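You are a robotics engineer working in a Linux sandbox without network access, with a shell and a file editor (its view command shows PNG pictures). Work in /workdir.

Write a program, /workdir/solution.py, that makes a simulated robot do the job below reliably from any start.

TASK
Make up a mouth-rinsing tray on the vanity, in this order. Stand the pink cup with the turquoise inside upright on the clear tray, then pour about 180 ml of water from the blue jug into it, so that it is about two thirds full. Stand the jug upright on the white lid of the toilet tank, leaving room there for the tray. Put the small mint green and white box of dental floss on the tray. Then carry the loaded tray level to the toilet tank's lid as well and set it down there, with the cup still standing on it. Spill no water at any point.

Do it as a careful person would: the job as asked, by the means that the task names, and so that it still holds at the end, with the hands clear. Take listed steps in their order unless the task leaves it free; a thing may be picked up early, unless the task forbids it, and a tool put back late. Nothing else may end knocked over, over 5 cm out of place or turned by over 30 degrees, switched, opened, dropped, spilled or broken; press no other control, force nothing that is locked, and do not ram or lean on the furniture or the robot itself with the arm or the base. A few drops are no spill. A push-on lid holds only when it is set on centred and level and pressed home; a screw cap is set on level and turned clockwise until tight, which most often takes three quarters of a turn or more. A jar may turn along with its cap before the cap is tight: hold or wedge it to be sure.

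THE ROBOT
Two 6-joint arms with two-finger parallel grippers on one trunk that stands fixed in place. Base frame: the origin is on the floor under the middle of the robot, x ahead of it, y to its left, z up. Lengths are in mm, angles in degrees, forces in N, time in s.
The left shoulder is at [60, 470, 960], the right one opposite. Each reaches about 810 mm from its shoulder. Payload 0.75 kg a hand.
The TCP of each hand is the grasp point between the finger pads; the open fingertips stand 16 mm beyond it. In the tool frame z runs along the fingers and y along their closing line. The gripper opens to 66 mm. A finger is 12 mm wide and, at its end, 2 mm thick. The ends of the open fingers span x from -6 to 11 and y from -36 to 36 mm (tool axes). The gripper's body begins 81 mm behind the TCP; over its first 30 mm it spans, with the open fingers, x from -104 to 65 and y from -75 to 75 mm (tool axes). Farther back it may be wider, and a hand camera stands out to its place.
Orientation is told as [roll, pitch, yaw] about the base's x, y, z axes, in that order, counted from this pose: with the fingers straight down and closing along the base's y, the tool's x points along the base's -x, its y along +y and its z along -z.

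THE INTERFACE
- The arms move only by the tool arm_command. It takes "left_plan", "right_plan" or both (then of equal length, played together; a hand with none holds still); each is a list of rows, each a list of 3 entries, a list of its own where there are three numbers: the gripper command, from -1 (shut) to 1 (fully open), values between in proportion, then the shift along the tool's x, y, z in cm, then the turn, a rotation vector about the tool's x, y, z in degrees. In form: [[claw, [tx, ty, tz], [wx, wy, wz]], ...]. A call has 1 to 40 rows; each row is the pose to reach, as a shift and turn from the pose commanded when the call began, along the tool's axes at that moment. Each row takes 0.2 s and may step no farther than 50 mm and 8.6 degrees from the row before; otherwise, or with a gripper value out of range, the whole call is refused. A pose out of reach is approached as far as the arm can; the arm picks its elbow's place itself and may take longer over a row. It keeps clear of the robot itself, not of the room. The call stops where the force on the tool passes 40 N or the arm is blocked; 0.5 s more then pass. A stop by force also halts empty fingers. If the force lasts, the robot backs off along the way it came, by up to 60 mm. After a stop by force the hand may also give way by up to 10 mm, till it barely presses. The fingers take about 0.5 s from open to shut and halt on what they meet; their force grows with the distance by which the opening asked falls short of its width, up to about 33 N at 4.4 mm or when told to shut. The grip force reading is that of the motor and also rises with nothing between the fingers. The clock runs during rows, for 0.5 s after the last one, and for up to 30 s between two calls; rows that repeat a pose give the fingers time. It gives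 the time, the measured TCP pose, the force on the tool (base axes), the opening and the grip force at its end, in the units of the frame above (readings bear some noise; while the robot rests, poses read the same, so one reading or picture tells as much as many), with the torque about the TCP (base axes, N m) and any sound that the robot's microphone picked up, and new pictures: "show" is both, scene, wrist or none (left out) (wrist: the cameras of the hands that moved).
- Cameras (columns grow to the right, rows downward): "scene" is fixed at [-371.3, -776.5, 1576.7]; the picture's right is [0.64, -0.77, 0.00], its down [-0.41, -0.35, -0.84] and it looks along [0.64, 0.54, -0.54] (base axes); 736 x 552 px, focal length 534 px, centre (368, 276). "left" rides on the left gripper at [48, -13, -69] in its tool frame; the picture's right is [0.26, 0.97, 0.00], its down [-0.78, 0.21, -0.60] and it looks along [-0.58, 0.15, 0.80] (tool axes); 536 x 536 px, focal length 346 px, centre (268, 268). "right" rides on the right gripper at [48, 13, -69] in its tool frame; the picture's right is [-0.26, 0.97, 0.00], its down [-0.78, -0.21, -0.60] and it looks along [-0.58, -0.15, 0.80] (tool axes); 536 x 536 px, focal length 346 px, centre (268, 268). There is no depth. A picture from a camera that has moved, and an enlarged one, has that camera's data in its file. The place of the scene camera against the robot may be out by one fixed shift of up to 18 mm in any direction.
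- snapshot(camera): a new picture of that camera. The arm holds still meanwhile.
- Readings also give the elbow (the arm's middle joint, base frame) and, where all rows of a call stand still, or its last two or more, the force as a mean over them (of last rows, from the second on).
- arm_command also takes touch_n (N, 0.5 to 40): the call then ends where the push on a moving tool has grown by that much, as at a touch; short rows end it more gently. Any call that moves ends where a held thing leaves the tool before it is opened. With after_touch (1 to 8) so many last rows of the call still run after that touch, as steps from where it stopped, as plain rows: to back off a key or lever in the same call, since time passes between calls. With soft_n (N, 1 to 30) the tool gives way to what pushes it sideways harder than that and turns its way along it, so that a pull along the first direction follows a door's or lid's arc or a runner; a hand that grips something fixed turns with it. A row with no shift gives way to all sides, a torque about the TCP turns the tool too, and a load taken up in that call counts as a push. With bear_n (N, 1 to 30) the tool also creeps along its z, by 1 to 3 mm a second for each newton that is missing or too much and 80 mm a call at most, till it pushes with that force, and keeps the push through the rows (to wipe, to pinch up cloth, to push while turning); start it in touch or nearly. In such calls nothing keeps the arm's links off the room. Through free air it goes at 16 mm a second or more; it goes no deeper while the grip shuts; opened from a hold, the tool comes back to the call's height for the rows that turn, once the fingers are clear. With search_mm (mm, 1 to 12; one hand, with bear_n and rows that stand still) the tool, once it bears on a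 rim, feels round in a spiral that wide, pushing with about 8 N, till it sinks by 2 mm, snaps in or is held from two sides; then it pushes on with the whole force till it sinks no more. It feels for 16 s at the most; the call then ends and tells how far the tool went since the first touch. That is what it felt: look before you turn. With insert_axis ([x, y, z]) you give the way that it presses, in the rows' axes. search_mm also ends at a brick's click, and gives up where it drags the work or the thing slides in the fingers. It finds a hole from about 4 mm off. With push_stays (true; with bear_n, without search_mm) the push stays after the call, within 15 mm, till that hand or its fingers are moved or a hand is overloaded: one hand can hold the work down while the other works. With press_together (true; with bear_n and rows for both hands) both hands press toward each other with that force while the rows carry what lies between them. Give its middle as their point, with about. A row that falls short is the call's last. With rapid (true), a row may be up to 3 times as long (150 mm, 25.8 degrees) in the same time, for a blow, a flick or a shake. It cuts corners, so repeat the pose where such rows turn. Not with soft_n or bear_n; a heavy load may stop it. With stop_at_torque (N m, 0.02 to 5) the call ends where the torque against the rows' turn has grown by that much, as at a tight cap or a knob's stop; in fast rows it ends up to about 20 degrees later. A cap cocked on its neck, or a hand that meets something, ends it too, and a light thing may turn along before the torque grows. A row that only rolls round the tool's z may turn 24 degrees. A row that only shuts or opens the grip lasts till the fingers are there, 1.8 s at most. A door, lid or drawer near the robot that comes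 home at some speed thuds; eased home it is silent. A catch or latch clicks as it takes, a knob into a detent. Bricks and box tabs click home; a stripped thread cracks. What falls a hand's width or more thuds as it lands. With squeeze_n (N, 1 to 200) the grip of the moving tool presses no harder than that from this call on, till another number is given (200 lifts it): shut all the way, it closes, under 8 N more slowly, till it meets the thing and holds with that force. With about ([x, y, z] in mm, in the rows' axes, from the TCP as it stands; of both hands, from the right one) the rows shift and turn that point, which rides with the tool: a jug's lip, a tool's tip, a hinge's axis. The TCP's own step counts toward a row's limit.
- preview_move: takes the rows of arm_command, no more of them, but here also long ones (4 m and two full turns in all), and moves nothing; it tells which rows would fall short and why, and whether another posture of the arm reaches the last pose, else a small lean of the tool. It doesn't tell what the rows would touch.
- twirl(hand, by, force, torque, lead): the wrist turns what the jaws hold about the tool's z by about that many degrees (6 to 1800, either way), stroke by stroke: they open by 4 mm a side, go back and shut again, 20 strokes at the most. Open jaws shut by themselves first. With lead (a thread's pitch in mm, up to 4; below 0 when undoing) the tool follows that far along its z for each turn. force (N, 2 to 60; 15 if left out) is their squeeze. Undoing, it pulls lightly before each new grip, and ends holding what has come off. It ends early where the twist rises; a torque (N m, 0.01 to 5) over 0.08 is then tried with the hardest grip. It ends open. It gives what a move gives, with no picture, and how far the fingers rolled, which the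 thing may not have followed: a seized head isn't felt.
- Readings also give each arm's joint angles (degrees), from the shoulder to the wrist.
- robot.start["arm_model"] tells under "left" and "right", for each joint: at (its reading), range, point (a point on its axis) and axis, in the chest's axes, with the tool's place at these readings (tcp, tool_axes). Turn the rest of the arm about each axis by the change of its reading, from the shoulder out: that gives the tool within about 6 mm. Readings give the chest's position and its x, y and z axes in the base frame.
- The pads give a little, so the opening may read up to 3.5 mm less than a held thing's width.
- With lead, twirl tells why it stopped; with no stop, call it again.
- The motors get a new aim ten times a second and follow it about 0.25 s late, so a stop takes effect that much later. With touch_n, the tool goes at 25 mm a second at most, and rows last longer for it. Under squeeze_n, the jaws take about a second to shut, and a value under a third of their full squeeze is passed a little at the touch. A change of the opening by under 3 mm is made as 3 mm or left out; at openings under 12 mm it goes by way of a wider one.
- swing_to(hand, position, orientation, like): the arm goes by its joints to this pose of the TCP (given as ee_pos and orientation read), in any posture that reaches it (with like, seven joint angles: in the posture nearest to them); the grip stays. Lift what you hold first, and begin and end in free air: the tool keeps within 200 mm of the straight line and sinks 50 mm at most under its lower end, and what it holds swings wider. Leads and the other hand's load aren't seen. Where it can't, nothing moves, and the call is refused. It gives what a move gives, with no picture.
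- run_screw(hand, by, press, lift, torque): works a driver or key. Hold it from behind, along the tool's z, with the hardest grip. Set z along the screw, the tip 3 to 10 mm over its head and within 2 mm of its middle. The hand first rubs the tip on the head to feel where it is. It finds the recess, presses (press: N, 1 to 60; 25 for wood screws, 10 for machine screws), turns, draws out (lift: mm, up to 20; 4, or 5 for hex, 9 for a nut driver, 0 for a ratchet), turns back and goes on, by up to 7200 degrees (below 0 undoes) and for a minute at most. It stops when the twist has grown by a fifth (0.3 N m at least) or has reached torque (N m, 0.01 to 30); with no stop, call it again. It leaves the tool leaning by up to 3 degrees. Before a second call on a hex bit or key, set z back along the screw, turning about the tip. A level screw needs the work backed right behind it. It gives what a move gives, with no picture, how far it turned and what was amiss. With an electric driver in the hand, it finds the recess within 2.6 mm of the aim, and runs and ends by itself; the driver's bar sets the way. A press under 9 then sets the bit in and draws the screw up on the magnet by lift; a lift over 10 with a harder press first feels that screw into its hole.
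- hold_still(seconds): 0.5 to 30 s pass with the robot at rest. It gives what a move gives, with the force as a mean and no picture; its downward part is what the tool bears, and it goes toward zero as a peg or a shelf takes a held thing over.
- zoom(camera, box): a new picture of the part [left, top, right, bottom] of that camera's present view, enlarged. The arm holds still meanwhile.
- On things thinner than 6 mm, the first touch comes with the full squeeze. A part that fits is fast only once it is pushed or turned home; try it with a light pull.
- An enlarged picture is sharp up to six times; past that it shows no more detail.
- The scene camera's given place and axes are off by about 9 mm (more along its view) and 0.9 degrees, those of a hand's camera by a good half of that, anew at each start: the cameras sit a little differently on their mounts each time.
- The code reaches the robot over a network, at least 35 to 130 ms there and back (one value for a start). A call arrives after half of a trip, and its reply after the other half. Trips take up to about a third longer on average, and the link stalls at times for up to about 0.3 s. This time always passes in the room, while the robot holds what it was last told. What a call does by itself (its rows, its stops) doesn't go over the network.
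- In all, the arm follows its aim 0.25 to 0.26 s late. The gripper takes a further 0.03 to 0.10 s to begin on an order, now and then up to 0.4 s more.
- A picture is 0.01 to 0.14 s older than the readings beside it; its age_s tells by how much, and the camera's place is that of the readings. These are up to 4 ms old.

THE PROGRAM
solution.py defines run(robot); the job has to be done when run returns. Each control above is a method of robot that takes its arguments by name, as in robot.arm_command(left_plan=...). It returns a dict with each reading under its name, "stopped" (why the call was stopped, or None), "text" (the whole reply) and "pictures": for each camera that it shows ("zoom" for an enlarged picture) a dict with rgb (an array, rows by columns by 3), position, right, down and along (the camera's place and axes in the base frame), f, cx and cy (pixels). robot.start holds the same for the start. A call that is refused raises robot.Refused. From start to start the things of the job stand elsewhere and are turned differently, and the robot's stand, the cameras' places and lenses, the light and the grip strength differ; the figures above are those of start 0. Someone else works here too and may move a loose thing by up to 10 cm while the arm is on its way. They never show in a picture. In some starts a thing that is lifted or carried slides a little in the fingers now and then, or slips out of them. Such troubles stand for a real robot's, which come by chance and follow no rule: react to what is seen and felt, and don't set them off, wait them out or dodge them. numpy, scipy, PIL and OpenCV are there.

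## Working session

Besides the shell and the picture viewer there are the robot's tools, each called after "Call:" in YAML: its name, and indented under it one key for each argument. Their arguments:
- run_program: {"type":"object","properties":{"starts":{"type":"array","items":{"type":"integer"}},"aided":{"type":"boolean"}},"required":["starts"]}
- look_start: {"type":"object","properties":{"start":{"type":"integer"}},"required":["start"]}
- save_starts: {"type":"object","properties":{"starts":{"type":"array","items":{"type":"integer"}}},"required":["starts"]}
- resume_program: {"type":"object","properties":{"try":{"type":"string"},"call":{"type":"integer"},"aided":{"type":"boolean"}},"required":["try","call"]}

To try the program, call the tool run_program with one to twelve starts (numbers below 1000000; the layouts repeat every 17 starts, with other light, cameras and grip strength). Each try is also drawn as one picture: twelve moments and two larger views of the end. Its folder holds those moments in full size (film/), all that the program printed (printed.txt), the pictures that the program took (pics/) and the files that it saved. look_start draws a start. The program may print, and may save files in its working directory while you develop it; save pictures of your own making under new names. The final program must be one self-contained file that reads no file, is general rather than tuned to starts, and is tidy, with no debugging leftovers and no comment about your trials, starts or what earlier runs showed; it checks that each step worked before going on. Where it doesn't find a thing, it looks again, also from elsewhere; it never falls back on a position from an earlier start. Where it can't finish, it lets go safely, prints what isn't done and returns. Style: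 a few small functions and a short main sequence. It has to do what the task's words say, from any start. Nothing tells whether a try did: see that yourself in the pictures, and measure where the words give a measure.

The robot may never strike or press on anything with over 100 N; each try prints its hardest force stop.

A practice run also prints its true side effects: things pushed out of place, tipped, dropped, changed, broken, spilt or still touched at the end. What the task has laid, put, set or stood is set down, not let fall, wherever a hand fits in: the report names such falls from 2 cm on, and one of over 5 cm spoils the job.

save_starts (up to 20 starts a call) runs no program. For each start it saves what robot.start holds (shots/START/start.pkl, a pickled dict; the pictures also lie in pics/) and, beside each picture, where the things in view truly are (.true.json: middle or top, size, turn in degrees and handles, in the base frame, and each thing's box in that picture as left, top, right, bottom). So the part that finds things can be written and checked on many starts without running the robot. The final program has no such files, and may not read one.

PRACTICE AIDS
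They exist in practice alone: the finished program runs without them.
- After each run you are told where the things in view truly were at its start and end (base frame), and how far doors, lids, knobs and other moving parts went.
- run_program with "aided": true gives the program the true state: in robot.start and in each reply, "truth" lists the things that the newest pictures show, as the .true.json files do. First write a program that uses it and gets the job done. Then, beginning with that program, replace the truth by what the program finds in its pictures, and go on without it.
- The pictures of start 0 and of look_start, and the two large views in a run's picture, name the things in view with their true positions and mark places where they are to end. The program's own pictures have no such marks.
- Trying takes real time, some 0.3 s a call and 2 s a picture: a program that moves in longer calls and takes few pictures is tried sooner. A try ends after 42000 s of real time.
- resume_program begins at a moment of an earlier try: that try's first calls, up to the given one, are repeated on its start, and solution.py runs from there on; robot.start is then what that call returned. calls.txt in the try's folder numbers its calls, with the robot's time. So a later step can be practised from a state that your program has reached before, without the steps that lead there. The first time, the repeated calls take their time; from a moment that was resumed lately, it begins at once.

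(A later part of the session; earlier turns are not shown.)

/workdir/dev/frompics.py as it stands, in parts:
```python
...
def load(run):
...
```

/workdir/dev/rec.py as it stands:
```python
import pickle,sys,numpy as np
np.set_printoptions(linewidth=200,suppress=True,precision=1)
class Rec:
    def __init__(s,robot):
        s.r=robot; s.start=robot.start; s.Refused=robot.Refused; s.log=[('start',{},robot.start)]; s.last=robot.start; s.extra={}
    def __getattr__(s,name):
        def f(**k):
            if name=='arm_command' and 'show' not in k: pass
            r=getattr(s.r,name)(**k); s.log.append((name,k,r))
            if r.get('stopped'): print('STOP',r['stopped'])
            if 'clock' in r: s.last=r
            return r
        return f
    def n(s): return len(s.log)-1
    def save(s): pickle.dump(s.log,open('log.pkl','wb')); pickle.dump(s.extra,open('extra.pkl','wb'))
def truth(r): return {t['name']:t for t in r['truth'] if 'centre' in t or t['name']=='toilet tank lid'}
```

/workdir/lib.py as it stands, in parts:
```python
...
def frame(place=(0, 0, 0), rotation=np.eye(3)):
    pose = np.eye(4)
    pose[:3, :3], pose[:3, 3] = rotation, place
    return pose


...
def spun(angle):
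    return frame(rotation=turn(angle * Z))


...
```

View /workdir/pics/m.png

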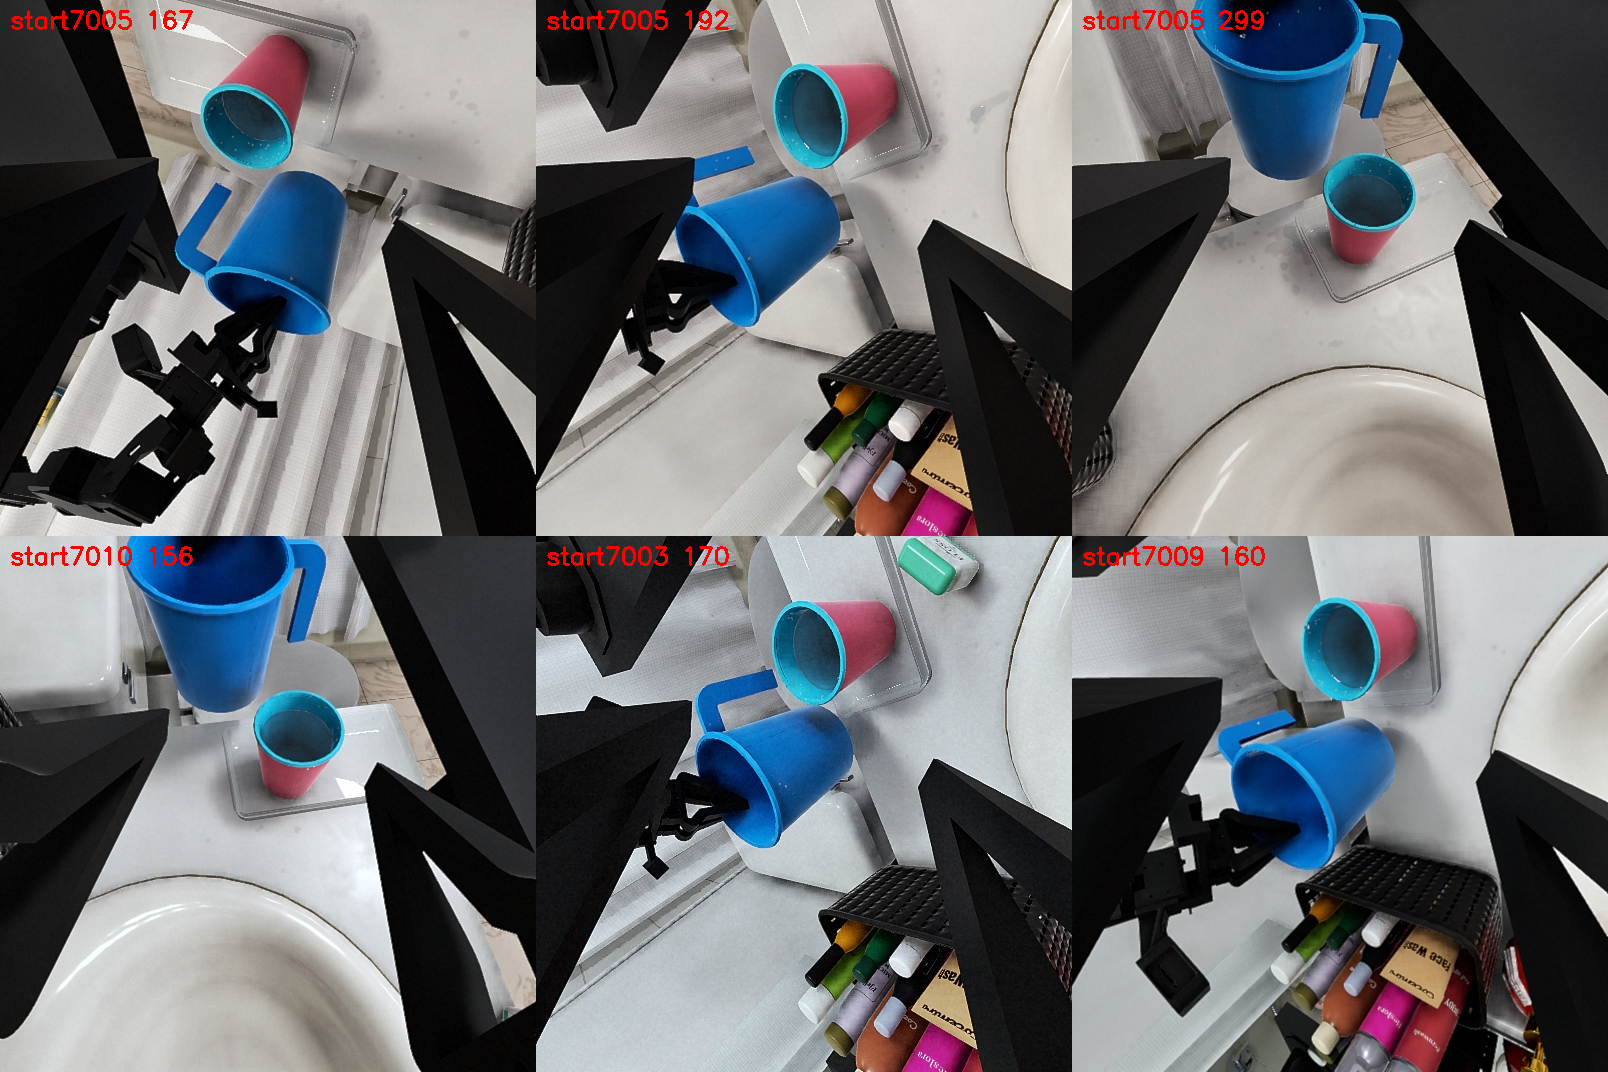

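```bash
cd /workdir; ls -t dev | head -60 | tr '\n' ' '; echo; cat dev/t_early.py; grep -l "pickle" dev/t_*.py | tr '\n' ' '; ls runs | tr '\n' ' '; ls runs/042_start7005
```

```text
final_040.py final.py study13.py study12.py study11.py study10.py t_handle.py t_back.py audit2.py audit.py t_7002.py t_7005b.py t_7005.py frompics.py ends.sh mm.py final_038.py old t_early.py t_ev.py t_there.py t_vol.py __pycache__ h_bite.py t_bite.py state study9.py t_basket.py h_hoist.py final_034.py h_move.py study8.py t_tray2.py h_rel.py h_shuttle.py t_bal.py t_tray.py t_moved.py t_lip.py study7.py t_slip2.py nn.sh t_jug.py t_slip.py wrap.py mk_tankset.py t_rect.py t_tray3.py mk_trayset.py t_map.py t_tau.py x_shoulder.py t_lag2.py t_lag.py t_show.py t_cmd.py t_app3.py t_app2.py ed.py t_app.py 
import sys; sys.path[:0]=['/workdir/dev']
from study5 import *
import lib
lib.print=lambda *a:None
class Fake:
    def arm_command(s,**k): return dict(stopped=None,text='')
def early(room,arm,load,f):
    g,r=f; other=room.other(arm); keep=dict(room.at)
    for a in(arm,other): a.robot=Fake()
    other.goal=other.joints_for(frame([300,-430*other.sign,1080],DOWN))
    arm.hold=Hold(load,g,0,{'jug':frame()}); arm.goal=arm.joints_for(r[1]@g); del room.at['jug'],room.at['handle']
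    P=apply(r[1],JUG.points); other.look=lambda:round(in_sight(other,other.goal_pose(),P,arm_points(arm,arm.goal_pose())),2)
    out=[]
    for e in((20,35,45),(10,55)):
        try: out.append(survey(other,room,P,1,e,(260,320))); park(other,room)
        except Trouble as t: out.append(str(t))
    s=str(np.array(out[0]+out[1])*100)
    if load is JUG_LOAD:
        arm.goal=arm.joints_for(r[15]@g)
        for piv in (0,4,12):
            d=g[:3,1]*np.sign(np.cross(g[:3,2],-Z)@g[:3,1]); arm.hold.grip=frame(g[:3,3],turn(piv*d)@g[:3,:3]); arm.goal=arm.joints_for(r[15]@g)
            p=plan(arm,room,load,pour_ways(room))
            if piv==12: s+=' BACK '+str([a for a in (0,-30,30,-60,60) if plan(arm,room,load,ways_to([r[0]@spun(a)]))])
            if not p:
                R=[np.array([carried_pose(arm),*w]) for w in pour_ways(room)(carried_pose(arm),arm.hold.grip)]; w=max(R,key=lambda w:arm.leeway(w[2:]@arm.hold.grip).min())
                s+=f' NOPOUR {arm.leeway(w@arm.hold.grip)} {arm.joints_for(w[1]@arm.hold.grip)}'; continue
            s+=f" | pour tw{bearing(p[1][-1][:,2]):.0f} q{arm.joints_for(p[1][-1]@p[0])[1:3]} c{comfort(arm,room,load,p[0],in_steps(p[1])):.0f}"
            arm.goal=arm.joints_for(p[1][3]@p[0]); p=plan(arm,room,load,ways_to_tank(room))
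            s+=f" stow c{comfort(arm,room,load,p[0],in_steps(p[1])):.0f} q{arm.joints_for(p[1]@p[0])[:,2].min():.0f}" if p else ' NOSTOW'
    arm.hold=None; room.at=keep
    return s
def one(i):
    room=mk(i); room.water['jug']=355; left,right=room.left,room.right; out=[str(i)]
    s,f=tell(left,room,CUP_LOAD,ways_to(tray_places(room,[(35,7)],range(0,360,20))),'cup'); room.note('cup',f[1][-1])
    f=plan(right,room,JUG_LOAD,serving_ways(room))
    if not f:
        def take(arm,room,load,ways):
            f=plan(arm,room,load,ways); out.append('FETCH '+early(room,arm,load,f)); arm.hold=Hold(load,f[0],0,{}); arm.goal=arm.joints_for(f[1][1]@f[0])
        def put(arm,room,route): arm.hold=None; room.note('jug',route[-1])
        lib.take,lib.put=take,put
        lib.fetch_jug(room)
        f=plan(right,room,JUG_LOAD,serving_ways(room))
    return ' '.join(out+[early(room,right,JUG_LOAD,f)])
if __name__=='__main__':
    from multiprocessing import Pool
    for r in Pool(2).imap(one,map(int,sys.argv[1:]) if sys.argv[1:] else range(17)): print(r)
dev/t_app.py dev/t_app2.py dev/t_app3.py dev/t_back.py dev/t_bal.py dev/t_basket.py dev/t_bite.py dev/t_cal.py dev/t_corner.py dev/t_ev.py dev/t_find.py dev/t_floss.py dev/t_floss2.py dev/t_floss3.py dev/t_level2.py dev/t_map.py dev/t_prof.py dev/t_rect.py dev/t_shift.py dev/t_tank.py dev/t_there.py dev/t_tint.py dev/t_tray.py dev/t_tray2.py dev/t_tray3.py dev/t_vol.py 002_start1 003_start1 004_start1 004_start4 005_start15 005_start2 006_start15 006_start2 007_start15 007_start2 008_start2 009_start2 010_start2 011_start2 012_start2 013_start2 015_start2 016_start2 017_start12 017_start15 017_start20 017_start7 018_start12 018_start13 018_start15 018_start20 018_start22 018_start7 019_start12 020_start13 021_start12 021_start13 021_start15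 021_start7 022_start15 023_start15 024_start15 025_start15 026_start25 026_start28 026_start29 026_start31 027_start29 027_start34 027_start35 027_start37 027_start38 027_start40 027_start43 027_start44 028_start44 029_start44 030_start44 031_start101 031_start113 031_start209 031_start311 031_start405 031_start512 031_start618 031_start723 031_start831 031_start947 032_start113 033_start101 034_start209 034_start44 035_start101 036_start1121 036_start1129 036_start1133 036_start1135 036_start1143 036_start1156 036_start1166 036_start1174 036_start1185 036_start1188 037_start101 038_start7001 038_start7002 038_start7003 038_start7004 039_start7005 039_start7006 039_start7007 039_start7008 039_start7009 039_start7010 042_start7005 042_start7006 calls.txt
film
film.png
pics
printed.txt
solution.py
```

```bash
cd /workdir; cat dev/wrap.py; cat dev/h_bite.py; ls dev/state | head; ls runs/036_start1121; for r in runs/031_* runs/036_* runs/027_*; do echo $r $(grep -E '^(pour|water)' $r/printed.txt | sed 's/np.float64//g' | python3 -c "
import sys,re
print(re.sub(r'(\d+\.\d)\d+',r'\1',' '.join(sys.stdin.read().split())))"); done
```

```text
import sys,os,glob,pickle,time,traceback,builtins
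sys.path[:0]=['/workdir','/workdir/dev']
import importlib.util,shutil
from rec import *
NAMES={'cup':'rinsing cup','jug':'bath jug','tray':'clear tray','floss':'dental floss box','tank':'toilet tank lid'}
def main(robot,hook=None,limit=1):
    fails=[0]
    shutil.copy('/workdir/lib.py','lib.py'); sys.path.insert(0,os.getcwd())
    import lib
    rb=Rec(robot); out=open('notes.txt','w',buffering=1); t0=time.time()
    def say(*a,**k): builtins.print(f"[{rb.n()} {rb.last['clock']:.0f}s]",*a,file=out)
    lib.print=say
    start=int(os.getcwd().split('start')[-1].split('_')[0])
    def true_pose(name):
        for n,k,r in rb.log[::-1][:8]:
            for t in r.get('truth',[]):
                if t['name']==NAMES[name] and ('centre' in t or name=='tank'):
                    c=np.array([*t['centre'][:2],t['foot_top_z'][0]]) if 'centre' in t else np.array(t['top'])
                    if name=='jug': c=c-21*lib.heading(t['yaw'])
                    return c,t['yaw'],t.get('tilt')
    note=lib.Room.note
    def noted(room,name,pose):
        note(room,name,pose); t=true_pose(name)
        say('note',name,pose[:3,3],round(lib.bearing(pose[:,0])),'' if t is None else f"err {pose[:3,3]-t[0]} yaw {lib.wrapped(lib.bearing(pose[:,0])-t[1]+90*(name=='tank')*-1,360 if name=='jug' else 180):.0f} tilt {t[2]}")
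    lib.Room.note=noted
    attempt=lib.attempt; rooms=[]
    def tried(robot_,action,*a):
        room=a[-1]
        if len(a)==1:
            for x in(room.left,room.right): x.robot=None
            pickle.dump(room,open(f"/workdir/dev/state/ck_{start}_{rb.last['clock']:.1f}.pkl",'wb'))
            for x in(room.left,room.right): x.robot=rb
        rb.extra['errors']=[room.left.errors,room.right.errors]
        say('STEP',action.__name__,f'real {time.time()-t0:.0f}s')
        ok=attempt(robot_,action,*a)
        fails[0]+=not ok
        if fails[0]>=limit: raise SystemError('dev limit')
        return ok
    lib.attempt=tried
    if robot.start['clock']>0:
        room=pickle.load(open(min(glob.glob(f"/workdir/dev/state/ck_{start}_*.pkl"),key=lambda f:abs(float(f.split('_')[-1][:-4])-robot.start['clock'])),'rb'))
        for x in(room.left,room.right): x.robot=rb
        R=lib.Room; lib.Room=lambda r:(setattr(lib,'Room',R),room)[1]
    if hook: hook(lib,rb,say)
    try: lib.run(rb)
    except Exception: say(traceback.format_exc()); raise
    finally:
        rb.save(); out.close(); L=open('notes.txt').read().splitlines(); print('\n'.join(l for l in L if 'Trouble' in l or 'one' in l.split(']')[-1][:9]))
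import numpy as np
def hook(lib,rb,say):
    lib.Arm.heard_fall=False
    def true():
        t=next(t for t in rb.last['truth'] if t['name']=='bath jug' and 'centre' in t)
        return np.array([*t['centre'][:2],780])-21*lib.heading(t['yaw']),t
    def run(robot):
        room=lib.Room(robot); arm=room.right
        lib.find(arm,room,'jug'); err=room.at['jug'][:3,3]-true()[0]
        for pitch,at,offs in ((35,-70,(0,-4,-8,-12,4)),(25,-70,(0,-5,5))):
            G=[lib.spun(at)@g for g in lib.wall_grips(np.array([49.5,0,106]),lib.JUG.flare,(pitch,),19)]
            tan=lib.heading(at+90)
            for g in G:
                if g[:3,2]@tan<0: continue
                pose=lambda o=0: lib.shifted(g,true()[0]+err+o*tan)
                say('grip',pitch,np.sign(g[:3,0]@tan),arm.leeway(pose()),arm.joints_for(pose()))
                if arm.leeway(pose())<-3: continue
                lib.travel(arm,room,lib.backed(pose(),70)); arm.learn(); arm.grip(30)
                for o in offs:
                    arm.move(lib.backed(pose(o),25),step=12); arm.learn()
                    arm.move(pose(o),step=8); arm.settle()
                    got=(arm.pose()[:3,3]-true()[0]-err); w=arm.grip(0); t0=true()[1]['tilt']; here=arm.goal_pose()
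                    arm.move(arm.bent(arm.goal,0,-4),step=8); t=true()[1]; w2=arm.width()
                    say('o',o,'tan',round(got@tan,1),'rad',round(got@lib.heading(at),1),'depth',round(125-got[2],1),'w',w,w2,'tilt',t0,t['tilt'],t['foot_top_z'])
                    arm.move(here,step=8); arm.relax(); arm.grip(30)
                lib.draw_back(arm,36)
    lib.run=run
2_side.pkl
ck_101_0.0.pkl
ck_101_101.7.pkl
ck_101_187.3.pkl
ck_101_300.0.pkl
ck_101_352.8.pkl
ck_101_642.4.pkl
ck_101_930.6.pkl
ck_1121_0.0.pkl
ck_1121_179.0.pkl
__pycache__
calls.txt
extra.pkl
film
film.png
lib.py
log.pkl
notes.txt
pics
printed.txt
solution.py
runs/031_start101
runs/031_start113
runs/031_start209
runs/031_start311
runs/031_start405
runs/031_start512
runs/031_start618
runs/031_start723
runs/031_start831
runs/031_start947
runs/036_start1121
runs/036_start1129
runs/036_start1133
runs/036_start1135
runs/036_start1143
runs/036_start1156
runs/036_start1166
runs/036_start1174
runs/036_start1185
runs/036_start1188
runs/027_start29
runs/027_start34
runs/027_start35
runs/027_start37
runs/027_start38
runs/027_start40
runs/027_start43
runs/027_start44
```

```bash
cd /workdir; cat dev/rec.py; cat runs/036_start1121/solution.py; for r in runs/031_* runs/036_* runs/027_*; do echo $r $(grep -E '\] (pour|water)' $r/notes.txt | sed 's/np.float64//g' | python3 -c "
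import sys,re
print(re.sub(r'(\d+\.\d)\d+',r'\1',' '.join(sys.stdin.read().split())))"); done; cat dev/t_lip.py dev/t_vol.py
```

```text
import pickle,sys,numpy as np
np.set_printoptions(linewidth=200,suppress=True,precision=1)
class Rec:
    def __init__(s,robot):
        s.r=robot; s.start=robot.start; s.Refused=robot.Refused; s.log=[('start',{},robot.start)]; s.last=robot.start; s.extra={}
    def __getattr__(s,name):
        def f(**k):
            if name=='arm_command' and 'show' not in k: pass
            r=getattr(s.r,name)(**k); s.log.append((name,k,r))
            if r.get('stopped'): print('STOP',r['stopped'])
            if 'clock' in r: s.last=r
            return r
        return f
    def n(s): return len(s.log)-1
    def save(s): pickle.dump(s.log,open('log.pkl','wb')); pickle.dump(s.extra,open('extra.pkl','wb'))
def truth(r): return {t['name']:t for t in r['truth'] if 'centre' in t or t['name']=='toilet tank lid'}
import sys; sys.path[:0]=['/workdir/dev']
import wrap
def run(robot): wrap.main(robot,limit=3)
runs/031_start101
runs/031_start113 [166 534s] pour {'cup': 0.0, 'jug': (355.2)} 52.5 70.8 [169 543s] water 144.1 [188 571s] pour {'cup': (144.1), 'jug': (211.0)} 62.0 70.8 [191 579s] water 178.4
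runs/031_start209
runs/031_start311 [120 360s] pour {'cup': 0.0, 'jug': (357.0)} 52.4 70.7 [123 369s] water 184.5
runs/031_start405 [149 441s] pour {'cup': 0.0, 'jug': (353.4)} 52.6 70.9 [152 450s] water 180.1
runs/031_start512 [122 379s] pour {'cup': 0.0, 'jug': (357.0)} 52.4 70.7 [125 388s] water 184.5
runs/031_start618 [124 366s] pour {'cup': 0.0, 'jug': (357.0)} 52.4 70.7 [127 374s] water 183.7
runs/031_start723 [124 372s] pour {'cup': 0.0, 'jug': (355.2)} 52.5 70.8 [127 383s] water 192.5
runs/031_start831 [154 450s] pour {'cup': 0.0, 'jug': (357.0)} 52.4 70.7 [157 459s] water 186.3
runs/031_start947 [157 479s] pour {'cup': 0.0, 'jug': (355.2)} 52.5 70.8 [160 488s] water 183.7
runs/036_start1121 [124 400s] pour {'cup': 0.0, 'jug': (358.8)} 52.3 70.5 [127 409s] water 164.7
runs/036_start1129 [124 362s] pour {'cup': 0.0, 'jug': (355.2)} 52.5 70.8 [127 371s] water 157.2
runs/036_start1133 [125 381s] pour {'cup': 0.0, 'jug': (357.0)} 52.4 70.7 [128 390s] water 190.7
runs/036_start1135 [127 385s] pour {'cup': 0.0, 'jug': (360.5)} 52.2 70.4 [130 394s] water 172.4
runs/036_start1143 [122 380s] pour {'cup': 0.0, 'jug': (358.8)} 52.3 70.5 [125 389s] water 175.8
runs/036_start1156 [153 478s] pour {'cup': 0.0, 'jug': (355.2)} 52.5 70.8 [156 487s] water 176.7
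runs/036_start1166 [152 480s] pour {'cup': 0.0, 'jug': (358.8)} 52.3 70.5 [155 488s] water 181.0
runs/036_start1174
runs/036_start1185 [162 489s] pour {'cup': 0.0, 'jug': (355.2)} 52.5 70.8 [165 498s] water 175.8
runs/036_start1188 [159 465s] pour {'cup': 0.0, 'jug': (353.4)} 52.6 70.9 [162 474s] water 176.7
runs/027_start29 [160 480s] pour {'cup': 0.0, 'jug': (355.2)} 52.5 70.8 [163 489s] water 174.1
runs/027_start34 [121 352s] pour {'cup': 0.0, 'jug': (360.5)} 52.2 70.4 [124 361s] water 169.8
runs/027_start35 [123 376s] pour {'cup': 0.0, 'jug': (357.0)} 52.4 70.7 [126 384s] water 182.8
runs/027_start37 [129 386s] pour {'cup': 0.0, 'jug': (357.0)} 52.4 70.7 [132 395s] water 172.4
runs/027_start38 [123 360s] pour {'cup': 0.0, 'jug': (355.2)} 52.5 70.8 [126 370s] water 127.6 [141 396s] pour {'cup': (127.6), 'jug': (227.6)} 60.8 70.8 [144 405s] water 170.7
runs/027_start40 [124 384s] pour {'cup': 0.0, 'jug': (355.2)} 52.5 70.8 [127 393s] water 181.0
runs/027_start43 [128 390s] pour {'cup': 0.0, 'jug': (357.0)} 52.4 70.7 [131 399s] water 184.5
runs/027_start44 [124 376s] pour {'cup': 0.0, 'jug': (357.0)} 52.4 70.7 [127 385s] water 181.9
from off import *
import re,subprocess
from t_tau import jac
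ims=[]
for run in sys.argv[1:]:
    N=open(f'/workdir/runs/{run}/notes.txt').read(); L=log(run); E=L[-1][2] 
    pours=[int(x) for x in re.findall(r'\[(\d+) \d+s\] pour',N)]; waters=[(int(a),float(b)) for a,b in re.findall(r'\[(\d+) \d+s\] water ([\d.]+)',N)]
    for p,(w,ml) in zip(pours,waters):
        a=mkarms(L)[1]; out=[]
        for i in (p,p+1):
            a.reading=L[i][2]; T=truth(L[i][2]); j=T['bath jug']; out.append(j['tilt'])
        cup=np.array(truth(L[w][2])['rinsing cup']['centre']); 
        k=L[p+1][1]['right_plan']; a.reading=L[p][2]; q0=a.joints(); P=a.read_pose(); Q=a.backward(np.array([P@frame(np.array(t)*10,turn(w_)) for c,t,w_ in k]))
        top=np.abs(Q-q0).sum(1).argmax()
        print(run,f'{ml:.0f}ml tilt',out,'q0',q0.round(),'dq',(Q[top]-q0).round(),'rows',len(k),'dt',round(L[p+1][2]['clock']-L[p][2]['clock'],1))
        im=np.ascontiguousarray(L[w][2]['pictures']['left']['rgb'][:400]); cv2.putText(im,f'{run[4:]} {ml:.0f}',(10,390),0,.8,(255,0,0),2); ims.append(im)
while len(ims)%3: ims.append(0*ims[0])
M=np.vstack([np.hstack(ims[k:k+3]) for k in range(0,len(ims),3)]); cv2.imwrite('/workdir/pics/m.png',cv2.resize(M[...,::-1],None,fx=.85,fy=.85,interpolation=cv2.INTER_AREA))
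import pickle,sys,re,types,glob
sys.path[:0]=['/workdir','/workdir/dev']
from lib import *
import lib
from t_tau import grav
lib.print=lambda *a:None
np.set_printoptions(precision=1,suppress=True,linewidth=200)
for d in sorted(glob.glob('runs/036*')):
    s=d.split('start')[1]
    N=open(d+'/notes.txt').read().splitlines(); L=pickle.load(open(d+'/log.pkl','rb'))
    P=[l for l in N if '] pour' in l]
    if not P: continue
    c=int(P[0][1:].split()[0]); W=[l for l in N if '] water' in l][0]; cw=int(W[1:].split()[0])
    clock=L[cw-1][2]['clock']
    room=pickle.load(open(f'dev/state/ck_{s}_{clock:.1f}.pkl','rb')); left,right=room.left,room.right
    def view(k):
        left.reading=right.reading=next(L[j][2] for j in range(k,0,-1) if 'clock' in L[j][2] and 'left_ee_pos' in L[j][2])
        return View(L[k][2]['pictures']['left'],left.pose()@left.lens())
    snaps=[k for k in range(c) if L[k][0]=='snapshot'][-6:]
    right.reading=L[c][2]; J=right.pose()@inverse(right.hold.grip); tw=heading(bearing(J[:,2])); q0=right.joints()
    rows=L[c+1][1]['right_plan']; rot=np.array([np.linalg.norm(r[2]) for r in rows]); r=rows[rot.argmax()]
    q1=right.backward(right.read_pose()@frame(10*np.array(r[1]),turn(r[2])))
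    ct=[]
    for k in (snaps[0],cw):
        f=sight_vessel(view(k),CUP,room.at['cup'],20); ct.append(np.degrees(f[0][:3,2]@tw) if f else np.nan)
    print(s,W.split()[-1][:5],f'tilt {tilt(J):.1f} +{rot.max():.1f} tw {bearing(tw):.0f} lip-hand {wrapped(bearing(inverse(J)[:3,:3]@tw)-bearing(right.hold.grip[:3,3])):.0f} cup',np.array(ct),'dur',round(L[c+1][2]['clock']-L[c][2]['clock']-.2*len(rows),1),q0,q1-q0)
```

```bash
cd /workdir; cat > dev/t_drops.py <<'EOF'
import pickle,re,glob,cv2,numpy as np,sys
ims=[]
for d in sys.argv[1:]:
    N=open(f'runs/{d}/notes.txt').read(); W=re.findall(r'\[(\d+) \d+s\] water ([\d.]+)',N)
    if not W: continue
    L=pickle.load(open(f'runs/{d}/log.pkl','rb'))
    w,ml=W[0]; im=np.ascontiguousarray(L[int(w)][2]['pictures']['left']['rgb'][:380]); cv2.putText(im,f'{d[4:]} {float(ml):.0f}',(10,370),0,.8,(255,0,0),2); ims.append(im)
while len(ims)%4: ims.append(0*ims[0])
M=np.vstack([np.hstack(ims[k:k+4]) for k in range(0,len(ims),4)]); cv2.imwrite('/workdir/pics/m.png',cv2.resize(M[...,::-1],None,fx=.8,fy=.8,interpolation=cv2.INTER_AREA))
EOF
python3 dev/t_drops.py 031_start113 036_start1129 027_start38 036_start1121 036_start1133 036_start1135 036_start1143 036_start1156 036_start1166 036_start1188 031_start311 031_start405 031_start512 031_start618 031_start723 031_start831
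```

```text
Traceback (most recent call last):
  File "/workdir/dev/t_drops.py", line 6, in <module>
    L=pickle.load(open(f'runs/{d}/log.pkl','rb'))
                  ~~~~^^^^^^^^^^^^^^^^^^^^^^^^^^
FileNotFoundError: [Errno 2] No such file or directory: 'runs/031_start113/log.pkl'
```

View /workdir/pics/m.png

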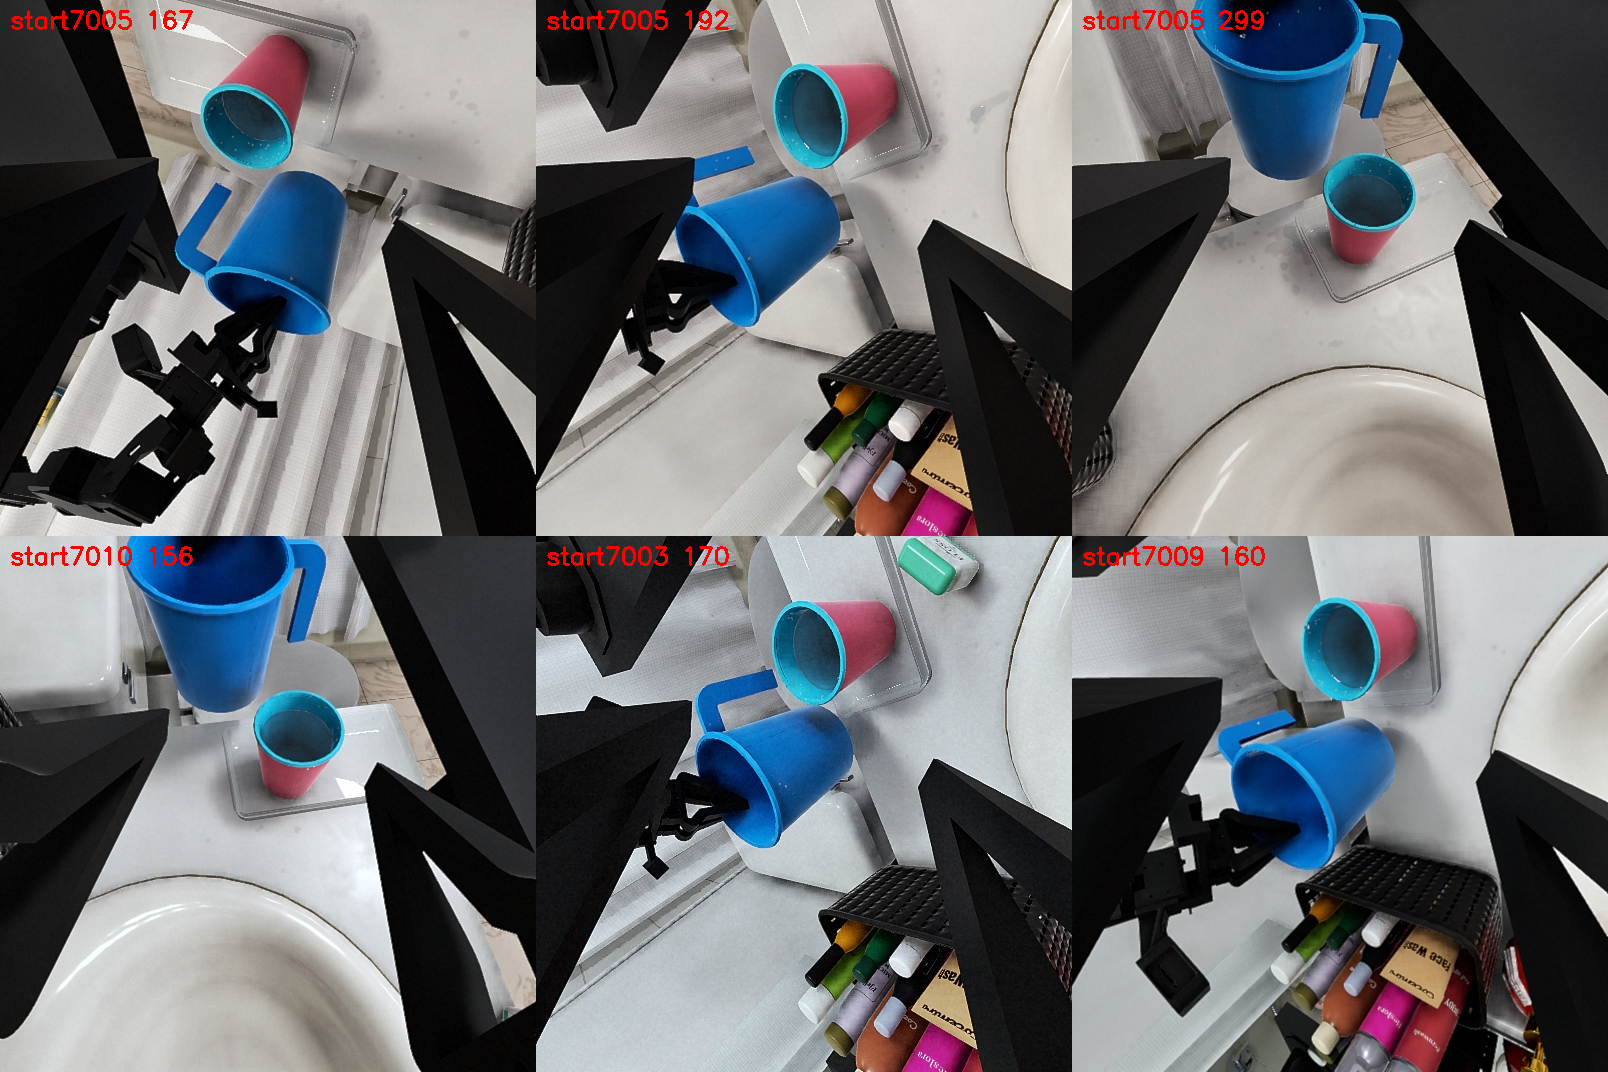

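```bash
cd /workdir; df -h . | tail -1; python3 dev/t_drops.py $(ls runs/*/log.pkl | cut -d/ -f2 | tail -17); ls runs/*/log.pkl | cut -d/ -f2 | tr '\n' ' '
```

```text
/dev/vda        252G  3.8G   78G   5% /
002_start1 003_start1 005_start15 005_start2 006_start15 006_start2 007_start15 007_start2 008_start2 009_start2 011_start2 012_start2 013_start2 018_start12 018_start13 018_start15 021_start12 021_start15 023_start15 024_start15 025_start15 026_start29 028_start44 029_start44 030_start44 032_start113 033_start101 035_start101 036_start1121 036_start1129 036_start1133 036_start1135 036_start1143 036_start1156 036_start1166 036_start1174 036_start1185 036_start1188 037_start101 
```

View /workdir/pics/m.png

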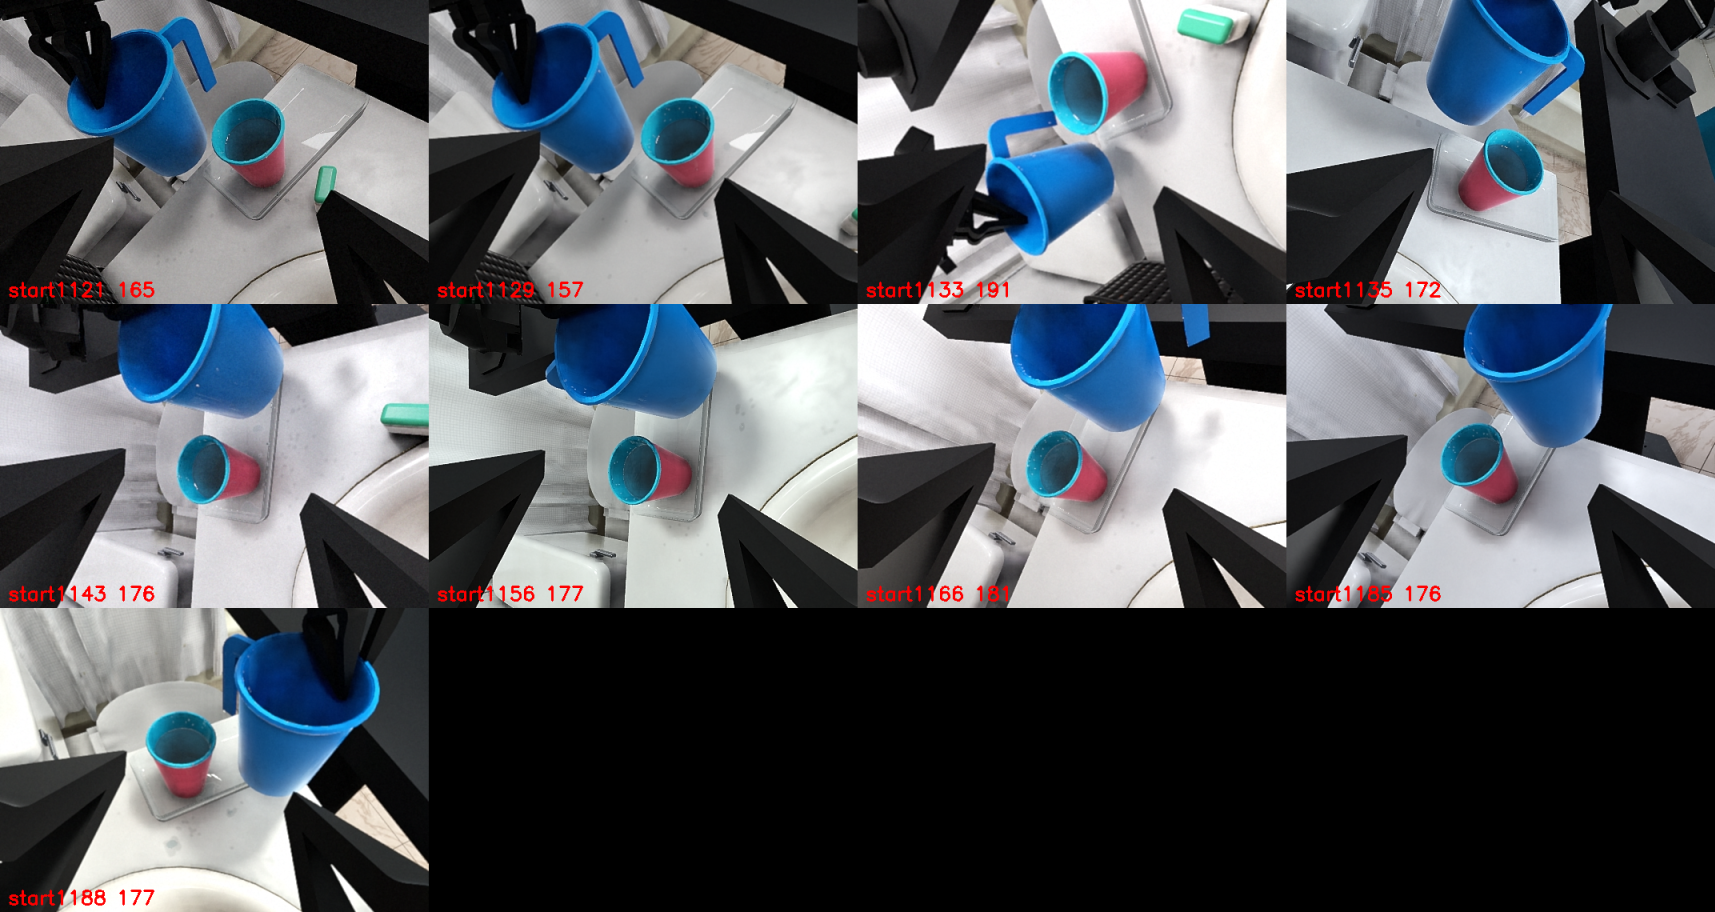

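```bash
cd /workdir; cat > dev/t_7006.py <<'EOF'
from frompics import *
np.set_printoptions(precision=1)
room,V=load('042_start7006'); N=sorted(V)
snaps=[l.split() for l in open('/workdir/runs/042_start7006/calls.txt') if 'snapshot' in l]
print(len(N),len(snaps))
T=frame([290,-47,780])@spun(-168); C=frame([325,-35,784]); F=frame([230,-60,784])
for n,s in zip(N,snaps):
    if n<100: continue
    v=V[n]; g=v.camera[:3,:3]@[0,-.3,1]; at=v.camera[:3,3]+g*(800-v.camera[2,3])/g[2]
    print(n,s[:2],v.side,at[:2])
EOF
cd dev; python3 t_7006.py | tail -45; sed -n 1,200p ../src/d_find.py
```

```text
145 ['114', '354.1'] left [239.2 -62.5]
147 ['116', '358.7'] left [240.  -62.3]
149 ['118', '361.8'] left [240.7 -61.9]
151 ['120', '364.4'] left [241.  -61.6]
153 ['122', '366.0'] left [241.1 -61.5]
158 ['126', '376.5'] left [241.8 -61.3]
160 ['128', '379.4'] left [111.7 -39.3]
176 ['142', '417.5'] right [ 649.1 -650.1]
179 ['145', '427.6'] right [ 656.4 -644.1]
181 ['147', '432.0'] right [ 653.2 -645.1]
186 ['151', '445.9'] left [282.3 290.3]
189 ['154', '449.9'] left [272.3 297.9]
194 ['159', '462.6'] right [292.2 -51.2]
198 ['162', '473.1'] right [297.2 -49.8]
216 ['179', '517.8'] left [229.1 -58.3]
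220 ['182', '532.5'] left [242.4 -72.4]
224 ['186', '548.7'] right [334.3 -33.5]
228 ['189', '559.6'] right [347.3 -49.6]
230 ['191', '564.5'] right [296.2 -48.3]
233 ['194', '576.8'] right [294.1 -46.9]
235 ['196', '581.2'] right [335.6 -37.2]
239 ['199', '594.2'] right [346.6 -49.8]
241 ['201', '597.5'] right [247.6 -68.6]
244 ['204', '611.4'] right [235.  -50.8]
246 ['206', '615.8'] right [313.8 -44.1]
250 ['209', '628.9'] right [317.3 -47.1]
254 ['213', '645.9'] left [331.4 -48.1]
257 ['216', '656.9'] left [349.3 -33.7]
260 ['218', '660.9'] left [246.4 -65.2]
263 ['221', '672.6'] left [232.5 -76. ]
266 ['224', '683.2'] right [ 649.2 -646.6]
269 ['227', '693.8'] right [ 652.8 -651. ]
272 ['229', '699.1'] right [ 656.  -643.4]
274 ['231', '706.5'] right [328.9 -26.7]
277 ['234', '718.5'] right [308.6 -29.4]
279 ['236', '723.9'] right [292.4 -46.6]
282 ['239', '735.5'] right [297.4 -47.6]
285 ['241', '745.4'] right [ 304.7 -101.6]
288 ['244', '750.1'] right [287.3 -98.6]
295 ['251', '764.5'] left [ 324.6 -101.2]
298 ['254', '768.8'] left [325.8 -97.8]
313 ['268', '801.5'] right [ 647.7 -462. ]
316 ['271', '813.6'] right [ 647.  -472.3]
318 ['273', '816.4'] right [ 635.3 -374.7]
322 ['276', '831.2'] right [ 638.6 -394. ]
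# ---------------------------------------------------------------- telling where things stand

TRAY_SIZE, TRAY_FLOOR = np.array([200.0, 105, 28]), 4.0
TANK_SIZE, TANK_TOP = np.array([222.0, 520]), 720.0
FLOSS_SIZE = np.array([42.0, 18, 48])
MINT = [(140, 174)]
HANDLE = np.array([[r, 0, 117] for r in range(66, 90, 4)] + [[87, 0, z] for z in range(39, 117, 6)], float)


def slab(length, width, corner, low, high):
    """Corner points of a box whose upright edges are rounded."""
    flat = corner * AROUND[1::3] + np.sign(AROUND[1::3]) * [length / 2 - corner, width / 2 - corner, 0]
    return np.vstack([flat + low * Z, flat + high * Z])


FLOSS_LID = np.vstack([slab(31 + 2 * out, 7 + 2 * out, out, 41.3 - up, 42.7 + up)
                       for out, up in 5.25 * AROUND[0:19:6, :2]])


def grid(length, width, height):
    steps = np.linspace(-0.5, 0.5, 7)
    return np.array([[x * length, y * width, height] for x in steps for y in steps])


def from_above(view, image, middle, span, scale):
    """An image laid out on the level plane through middle, scale mm to the cell, x across and y down."""
    steps = scale * np.arange(-round(span / scale), round(span / scale) + 1)
    points = middle + steps[None, :, None] * X + steps[:, None, None] * Y
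    return sample(image, view.project(points)).astype(np.float32)


def edge_fields(view, layer, middle, span, scale):
    """Seen from above: which way lines run (as a doubled angle), and which way the layer's image rises."""
    fine = from_above(view, view.hsv[..., 2], middle, span, scale / 2)
    down, across = np.gradient(cv2.GaussianBlur(fine, (0, 0), 0.7) - cv2.GaussianBlur(fine, (0, 0), 3))
    moments = np.dstack([across ** 2 - down ** 2, 2 * across * down, across ** 2 + down ** 2])
    moments = cv2.GaussianBlur(moments, (0, 0), 2)
    lines = (moments[..., :2] / (moments[..., 2:] + 0.12))[::2, ::2]
    image, usable = (from_above(view, a, middle, span, scale) for a in layer(view))
    slopes = 4 * np.dstack(np.gradient(cv2.GaussianBlur(image, (0, 0), 1.4))[::-1])
    weights = cv2.erode(usable, np.ones((7, 7))) / np.hypot(np.linalg.norm(slopes, axis=2), 1)
    return np.dstack([lines, slopes * weights[..., None]])


def find_rectangle(views, layer, middle, span, size, yaws, scale):
    """The level rectangle within span of middle that has a line along each side, and stands out inside of these.

    layer: gives an image of a view in which it stands out, and the part to go by. Returns a pose and a score.
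    """
    reach = scale * round((span + np.hypot(*size) / 2) / scale + 8)
    fields = [edge_fields(view, layer, middle, reach, scale) for view in views]
    count, best = len(fields[0]), (-np.inf,)
    half = np.round(np.asarray(size) / 2 / scale).astype(int)
    within = np.hypot(*(np.mgrid[:count, :count] - count // 2)) * scale <= span
    for yaw in yaws:
        spin, total = cv2.getRotationMatrix2D((count // 2, count // 2), yaw, 1), 1.0 * within
        turned = np.array([cv2.warpAffine(field, spin, (count, count)) for field in fields])
        for k in range(4):
            out, twice = (heading(n * (yaw + 90 * k))[:2].astype(np.float32) for n in (1, 2))
            edge = (np.maximum(turned[..., :2] @ twice, 0) ** 2 * (0.15 - turned[..., 2:] @ out)).mean(0)
            side = cv2.blur(np.rot90(edge, k).copy(), (1, int(0.8 * half[1 - k % 2]) * 2 + 1))
            total *= (np.rot90(np.roll(side, -half[k % 2], 1), -k).clip(0) + 0.01) ** 0.25
        row, column = np.unravel_index(total.argmax(), total.shape)
        if total[row, column] > best[0]:
            offset = (np.array([column, row, count // 2]) - count // 2) * scale
            best = total[row, column], frame(middle, turn(yaw * Z)) @ frame(offset)
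    return best[1], best[0]


def tint_layer(view):
    """How greenish the pale parts of a view are: the clear tray shows by its tint."""
    tint = np.log(view.rgb[..., 1].clip(20) / view.rgb[..., 0].clip(20)).clip(-0.1, 0.1)
    return tint / 0.015, (view.hsv[..., 2] > 100) & (view.hsv[..., 1] < 0.25)


def bright_layer(view):
    fingers = cv2.morphologyEx(view.dark.astype(np.uint8), cv2.MORPH_OPEN, np.ones((9, 9)))
    return np.log(view.hsv[..., 2].clip(20)) / 0.1, 1 - fingers


def sight_tray(views, near, span):
    rim, yaws = raised(near, TRAY_SIZE[2]), np.arange(-90, 90, 2.0)
    for reach, scale in ((span, 2.0), (6, 0.8)):
        rim, score = find_rectangle(views, tint_layer, rim[:3, 3], reach, TRAY_SIZE[:2], yaws, scale)
        yaws = bearing(rim[:, 0]) + np.arange(-2, 2.1, 0.4)
        print('tray score', score)
    return raised(rim, -TRAY_SIZE[2]) if score > (0.08 if apart(rim, near) < 6 else 0.15) else None


def sight_tank(views, near, span):
    edge, score = find_rectangle(views, bright_layer, near[:3, 3] - 5 * Z, span, TANK_SIZE, range(-10, 11), 2.5)
    print('tank score', score)
    return raised(edge, 5) if score > 0.2 else None


def sight_floss(view, near, span):
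    """The pose of the foot of the standing floss box, by its mint green lid, or None."""
    paint = np.maximum(view.rgb[..., 1] - view.rgb[..., 0], 0)
    count, labels, stats, _ = cv2.connectedComponentsWithStats(view.coloured(MINT).astype(np.uint8))
    for label in sorted(range(1, count), key=lambda k: -stats[k, cv2.CC_STAT_AREA])[:8]:
        points = view.onto(np.argwhere(labels == label)[:, ::-1], near[2, 3] + FLOSS_SIZE[2] - 4)[:, :2]
        if len(points) < 80 or np.linalg.norm(points.mean(0) - near[:2, 3]) > span + 10:
            continue
        spread, ways = np.linalg.eigh(np.cov(points.T))
        if 8 ** 2 < spread[1] < 18 ** 2:
            guess = frame([*points.mean(0), near[2, 3]], turn(bearing(ways[:, 1]) * Z))
            pose, _, share = fit_outline(view, paint, [FLOSS_LID], guess, (8, 8, 2, 0.1, 0.1, 20), (8, 6, 4, 3, 3))
            if share > 0.7:
                return pose
    return None


def handle_bearing(views, jug):
    """Which way the standing jug's handle points."""
    bearings = np.arange(-180, 180, 2.0)
    points = np.array([HANDLE @ turn(b * Z).T for b in bearings]) + jug[:3, 3]
    votes = 0
    for view in views:
        evidence = view.evidence(JUG.hues)
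        body = view.project(apply(jug, np.vstack(JUG.parts))).astype(np.int32)
        cv2.fillConvexPoly(evidence, cv2.convexHull(body), 0)
        votes += sample(evidence, view.project(points)).mean(1)
    return bearings[gaussian_filter1d(votes, 1, mode="wrap").argmax()]


def sight(name, views, near, span):
    """The pose of a thing that stands within span of the pose near, or None."""
    if name in ("tray", "tank"):
        return (sight_tray if name == "tray" else sight_tank)(views, near, span)
    if name == "floss":
        poses = [pose for view in views if (pose := sight_floss(view, near, span)) is not None]
    else:
        poses = [found[0] for view in views if (found := sight_vessel(view, VESSELS[name], near, span, STANDING))]
    if not poses:
        return None
    place = frame([*np.median(poses, axis=0)[:2, 3], near[2, 3]])
    yaw = bearing(near[:, 0])
    if name == "floss":
        yaw += wrapped(bearing(poses[-1][:, 0]) - yaw, 180)
    elif name == "jug" and len(views) > 1:
        yaw = handle_bearing(views, place)
    return place @ spun(yaw)


def is_there(name, view, pose):
    """Whether a close view has a thing's colour inside its outline at a pose and not outside, as far as it shows."""
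    parts, hues = ([FLOSS_LID], MINT) if name == "floss" else (VESSELS[name].parts, VESSELS[name].hues)
    points, normals = outline(view, [apply(pose, part) for part in parts])
    margins = 7 * view.focal * normals / apply(inverse(view.camera), points)[:, 2:].clip(50)
    evidence = np.where(view.coloured(np.add(hues, (-12, 12))), 1.0, -1.0 * (view.hsv[..., 2] > 120))
    inner, outer = (sample(evidence, view.project(points) + k * margins, order=0) for k in (-1, 1))
    print('there', name, round(np.minimum(inner, -outer.clip(-1, 0.4)).mean(), 2))
    return np.minimum(inner, -outer.clip(-1, 0.4)).mean() > -0.005


# ---------------------------------------------------------------- measuring water

def bore(vessel, height):
    bottom, top, floor = vessel.inside
    return np.interp(height, (floor, vessel.height), (bottom, top))


def volume(vessel, level):
    """The water (ml) in an upright vessel that is filled to a level."""
    heights = np.linspace(vessel.inside[2], level, 100)
    return np.pi * np.mean(bore(vessel, heights) ** 2) * np.ptp(heights) / 1000


def capacity(angle):
    """The water (ml) that the jug keeps when it is tipped by an angle."""
    heights = np.linspace(JUG.inside[2], JUG.height, 100)
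    radii = bore(JUG, heights)
    chord = np.clip((radii[-1] - (JUG.height - heights) / np.tan(np.radians(angle))) / radii, -1, 1)
    return np.mean(radii ** 2 * (np.arccos(chord) - chord * np.sqrt(1 - chord ** 2))) * np.ptp(heights) / 1000


def brim_angle(water):
    """How far the jug is tipped when this much water just reaches its lip."""
    return brentq(lambda angle: capacity(angle) - np.clip(water, 1, 850), 1, 89)


def water_line(view, vessel, pose):
    """The height at which the far inner wall of a vessel turns grey, or None if it shows no such line."""
    heights = np.arange(vessel.height - 6, 20, -0.25)
    wall = bore(vessel, heights)[:, None, None] * AROUND + heights[:, None, None] * Z
    eye = apply(inverse(pose), view.camera[:3, 3])
    mouth = wall + (eye - wall) * (vessel.height - wall[..., 2:]) / (eye[2] - wall[..., 2:])
    open_to_view = np.linalg.norm(mouth[..., :2], axis=2) < vessel.inside[1] - 3
    grey = (view.rgb[..., 0] + 3) / (view.rgb.max(2) + 10)
    steps = 10 * gaussian_filter1d(sample(grey, view.project(apply(pose, wall))), 4, axis=0, order=1)
    scores = (steps.clip(-0.15, 0.15) * open_to_view).sum(1) / np.maximum(open_to_view.sum(1), 14)
    print('level', vessel.name, heights[scores.argmax()], scores.max().round(3), np.sort(scores[abs(heights - heights[scores.argmax()]) > 4])[-1].round(3))
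    return heights[scores.argmax()] if scores.max() > 0.06 else None


def water_in(views, vessel, near):
    """The water (ml) in a standing vessel, or None."""
    lines = [water_line(view, vessel, found[0]) for view in views if (found := sight_vessel(view, vessel, near, 20))]
    lines = [height for height in lines if height is not None]
    return volume(vessel, np.median(lines)) if lines else None
```

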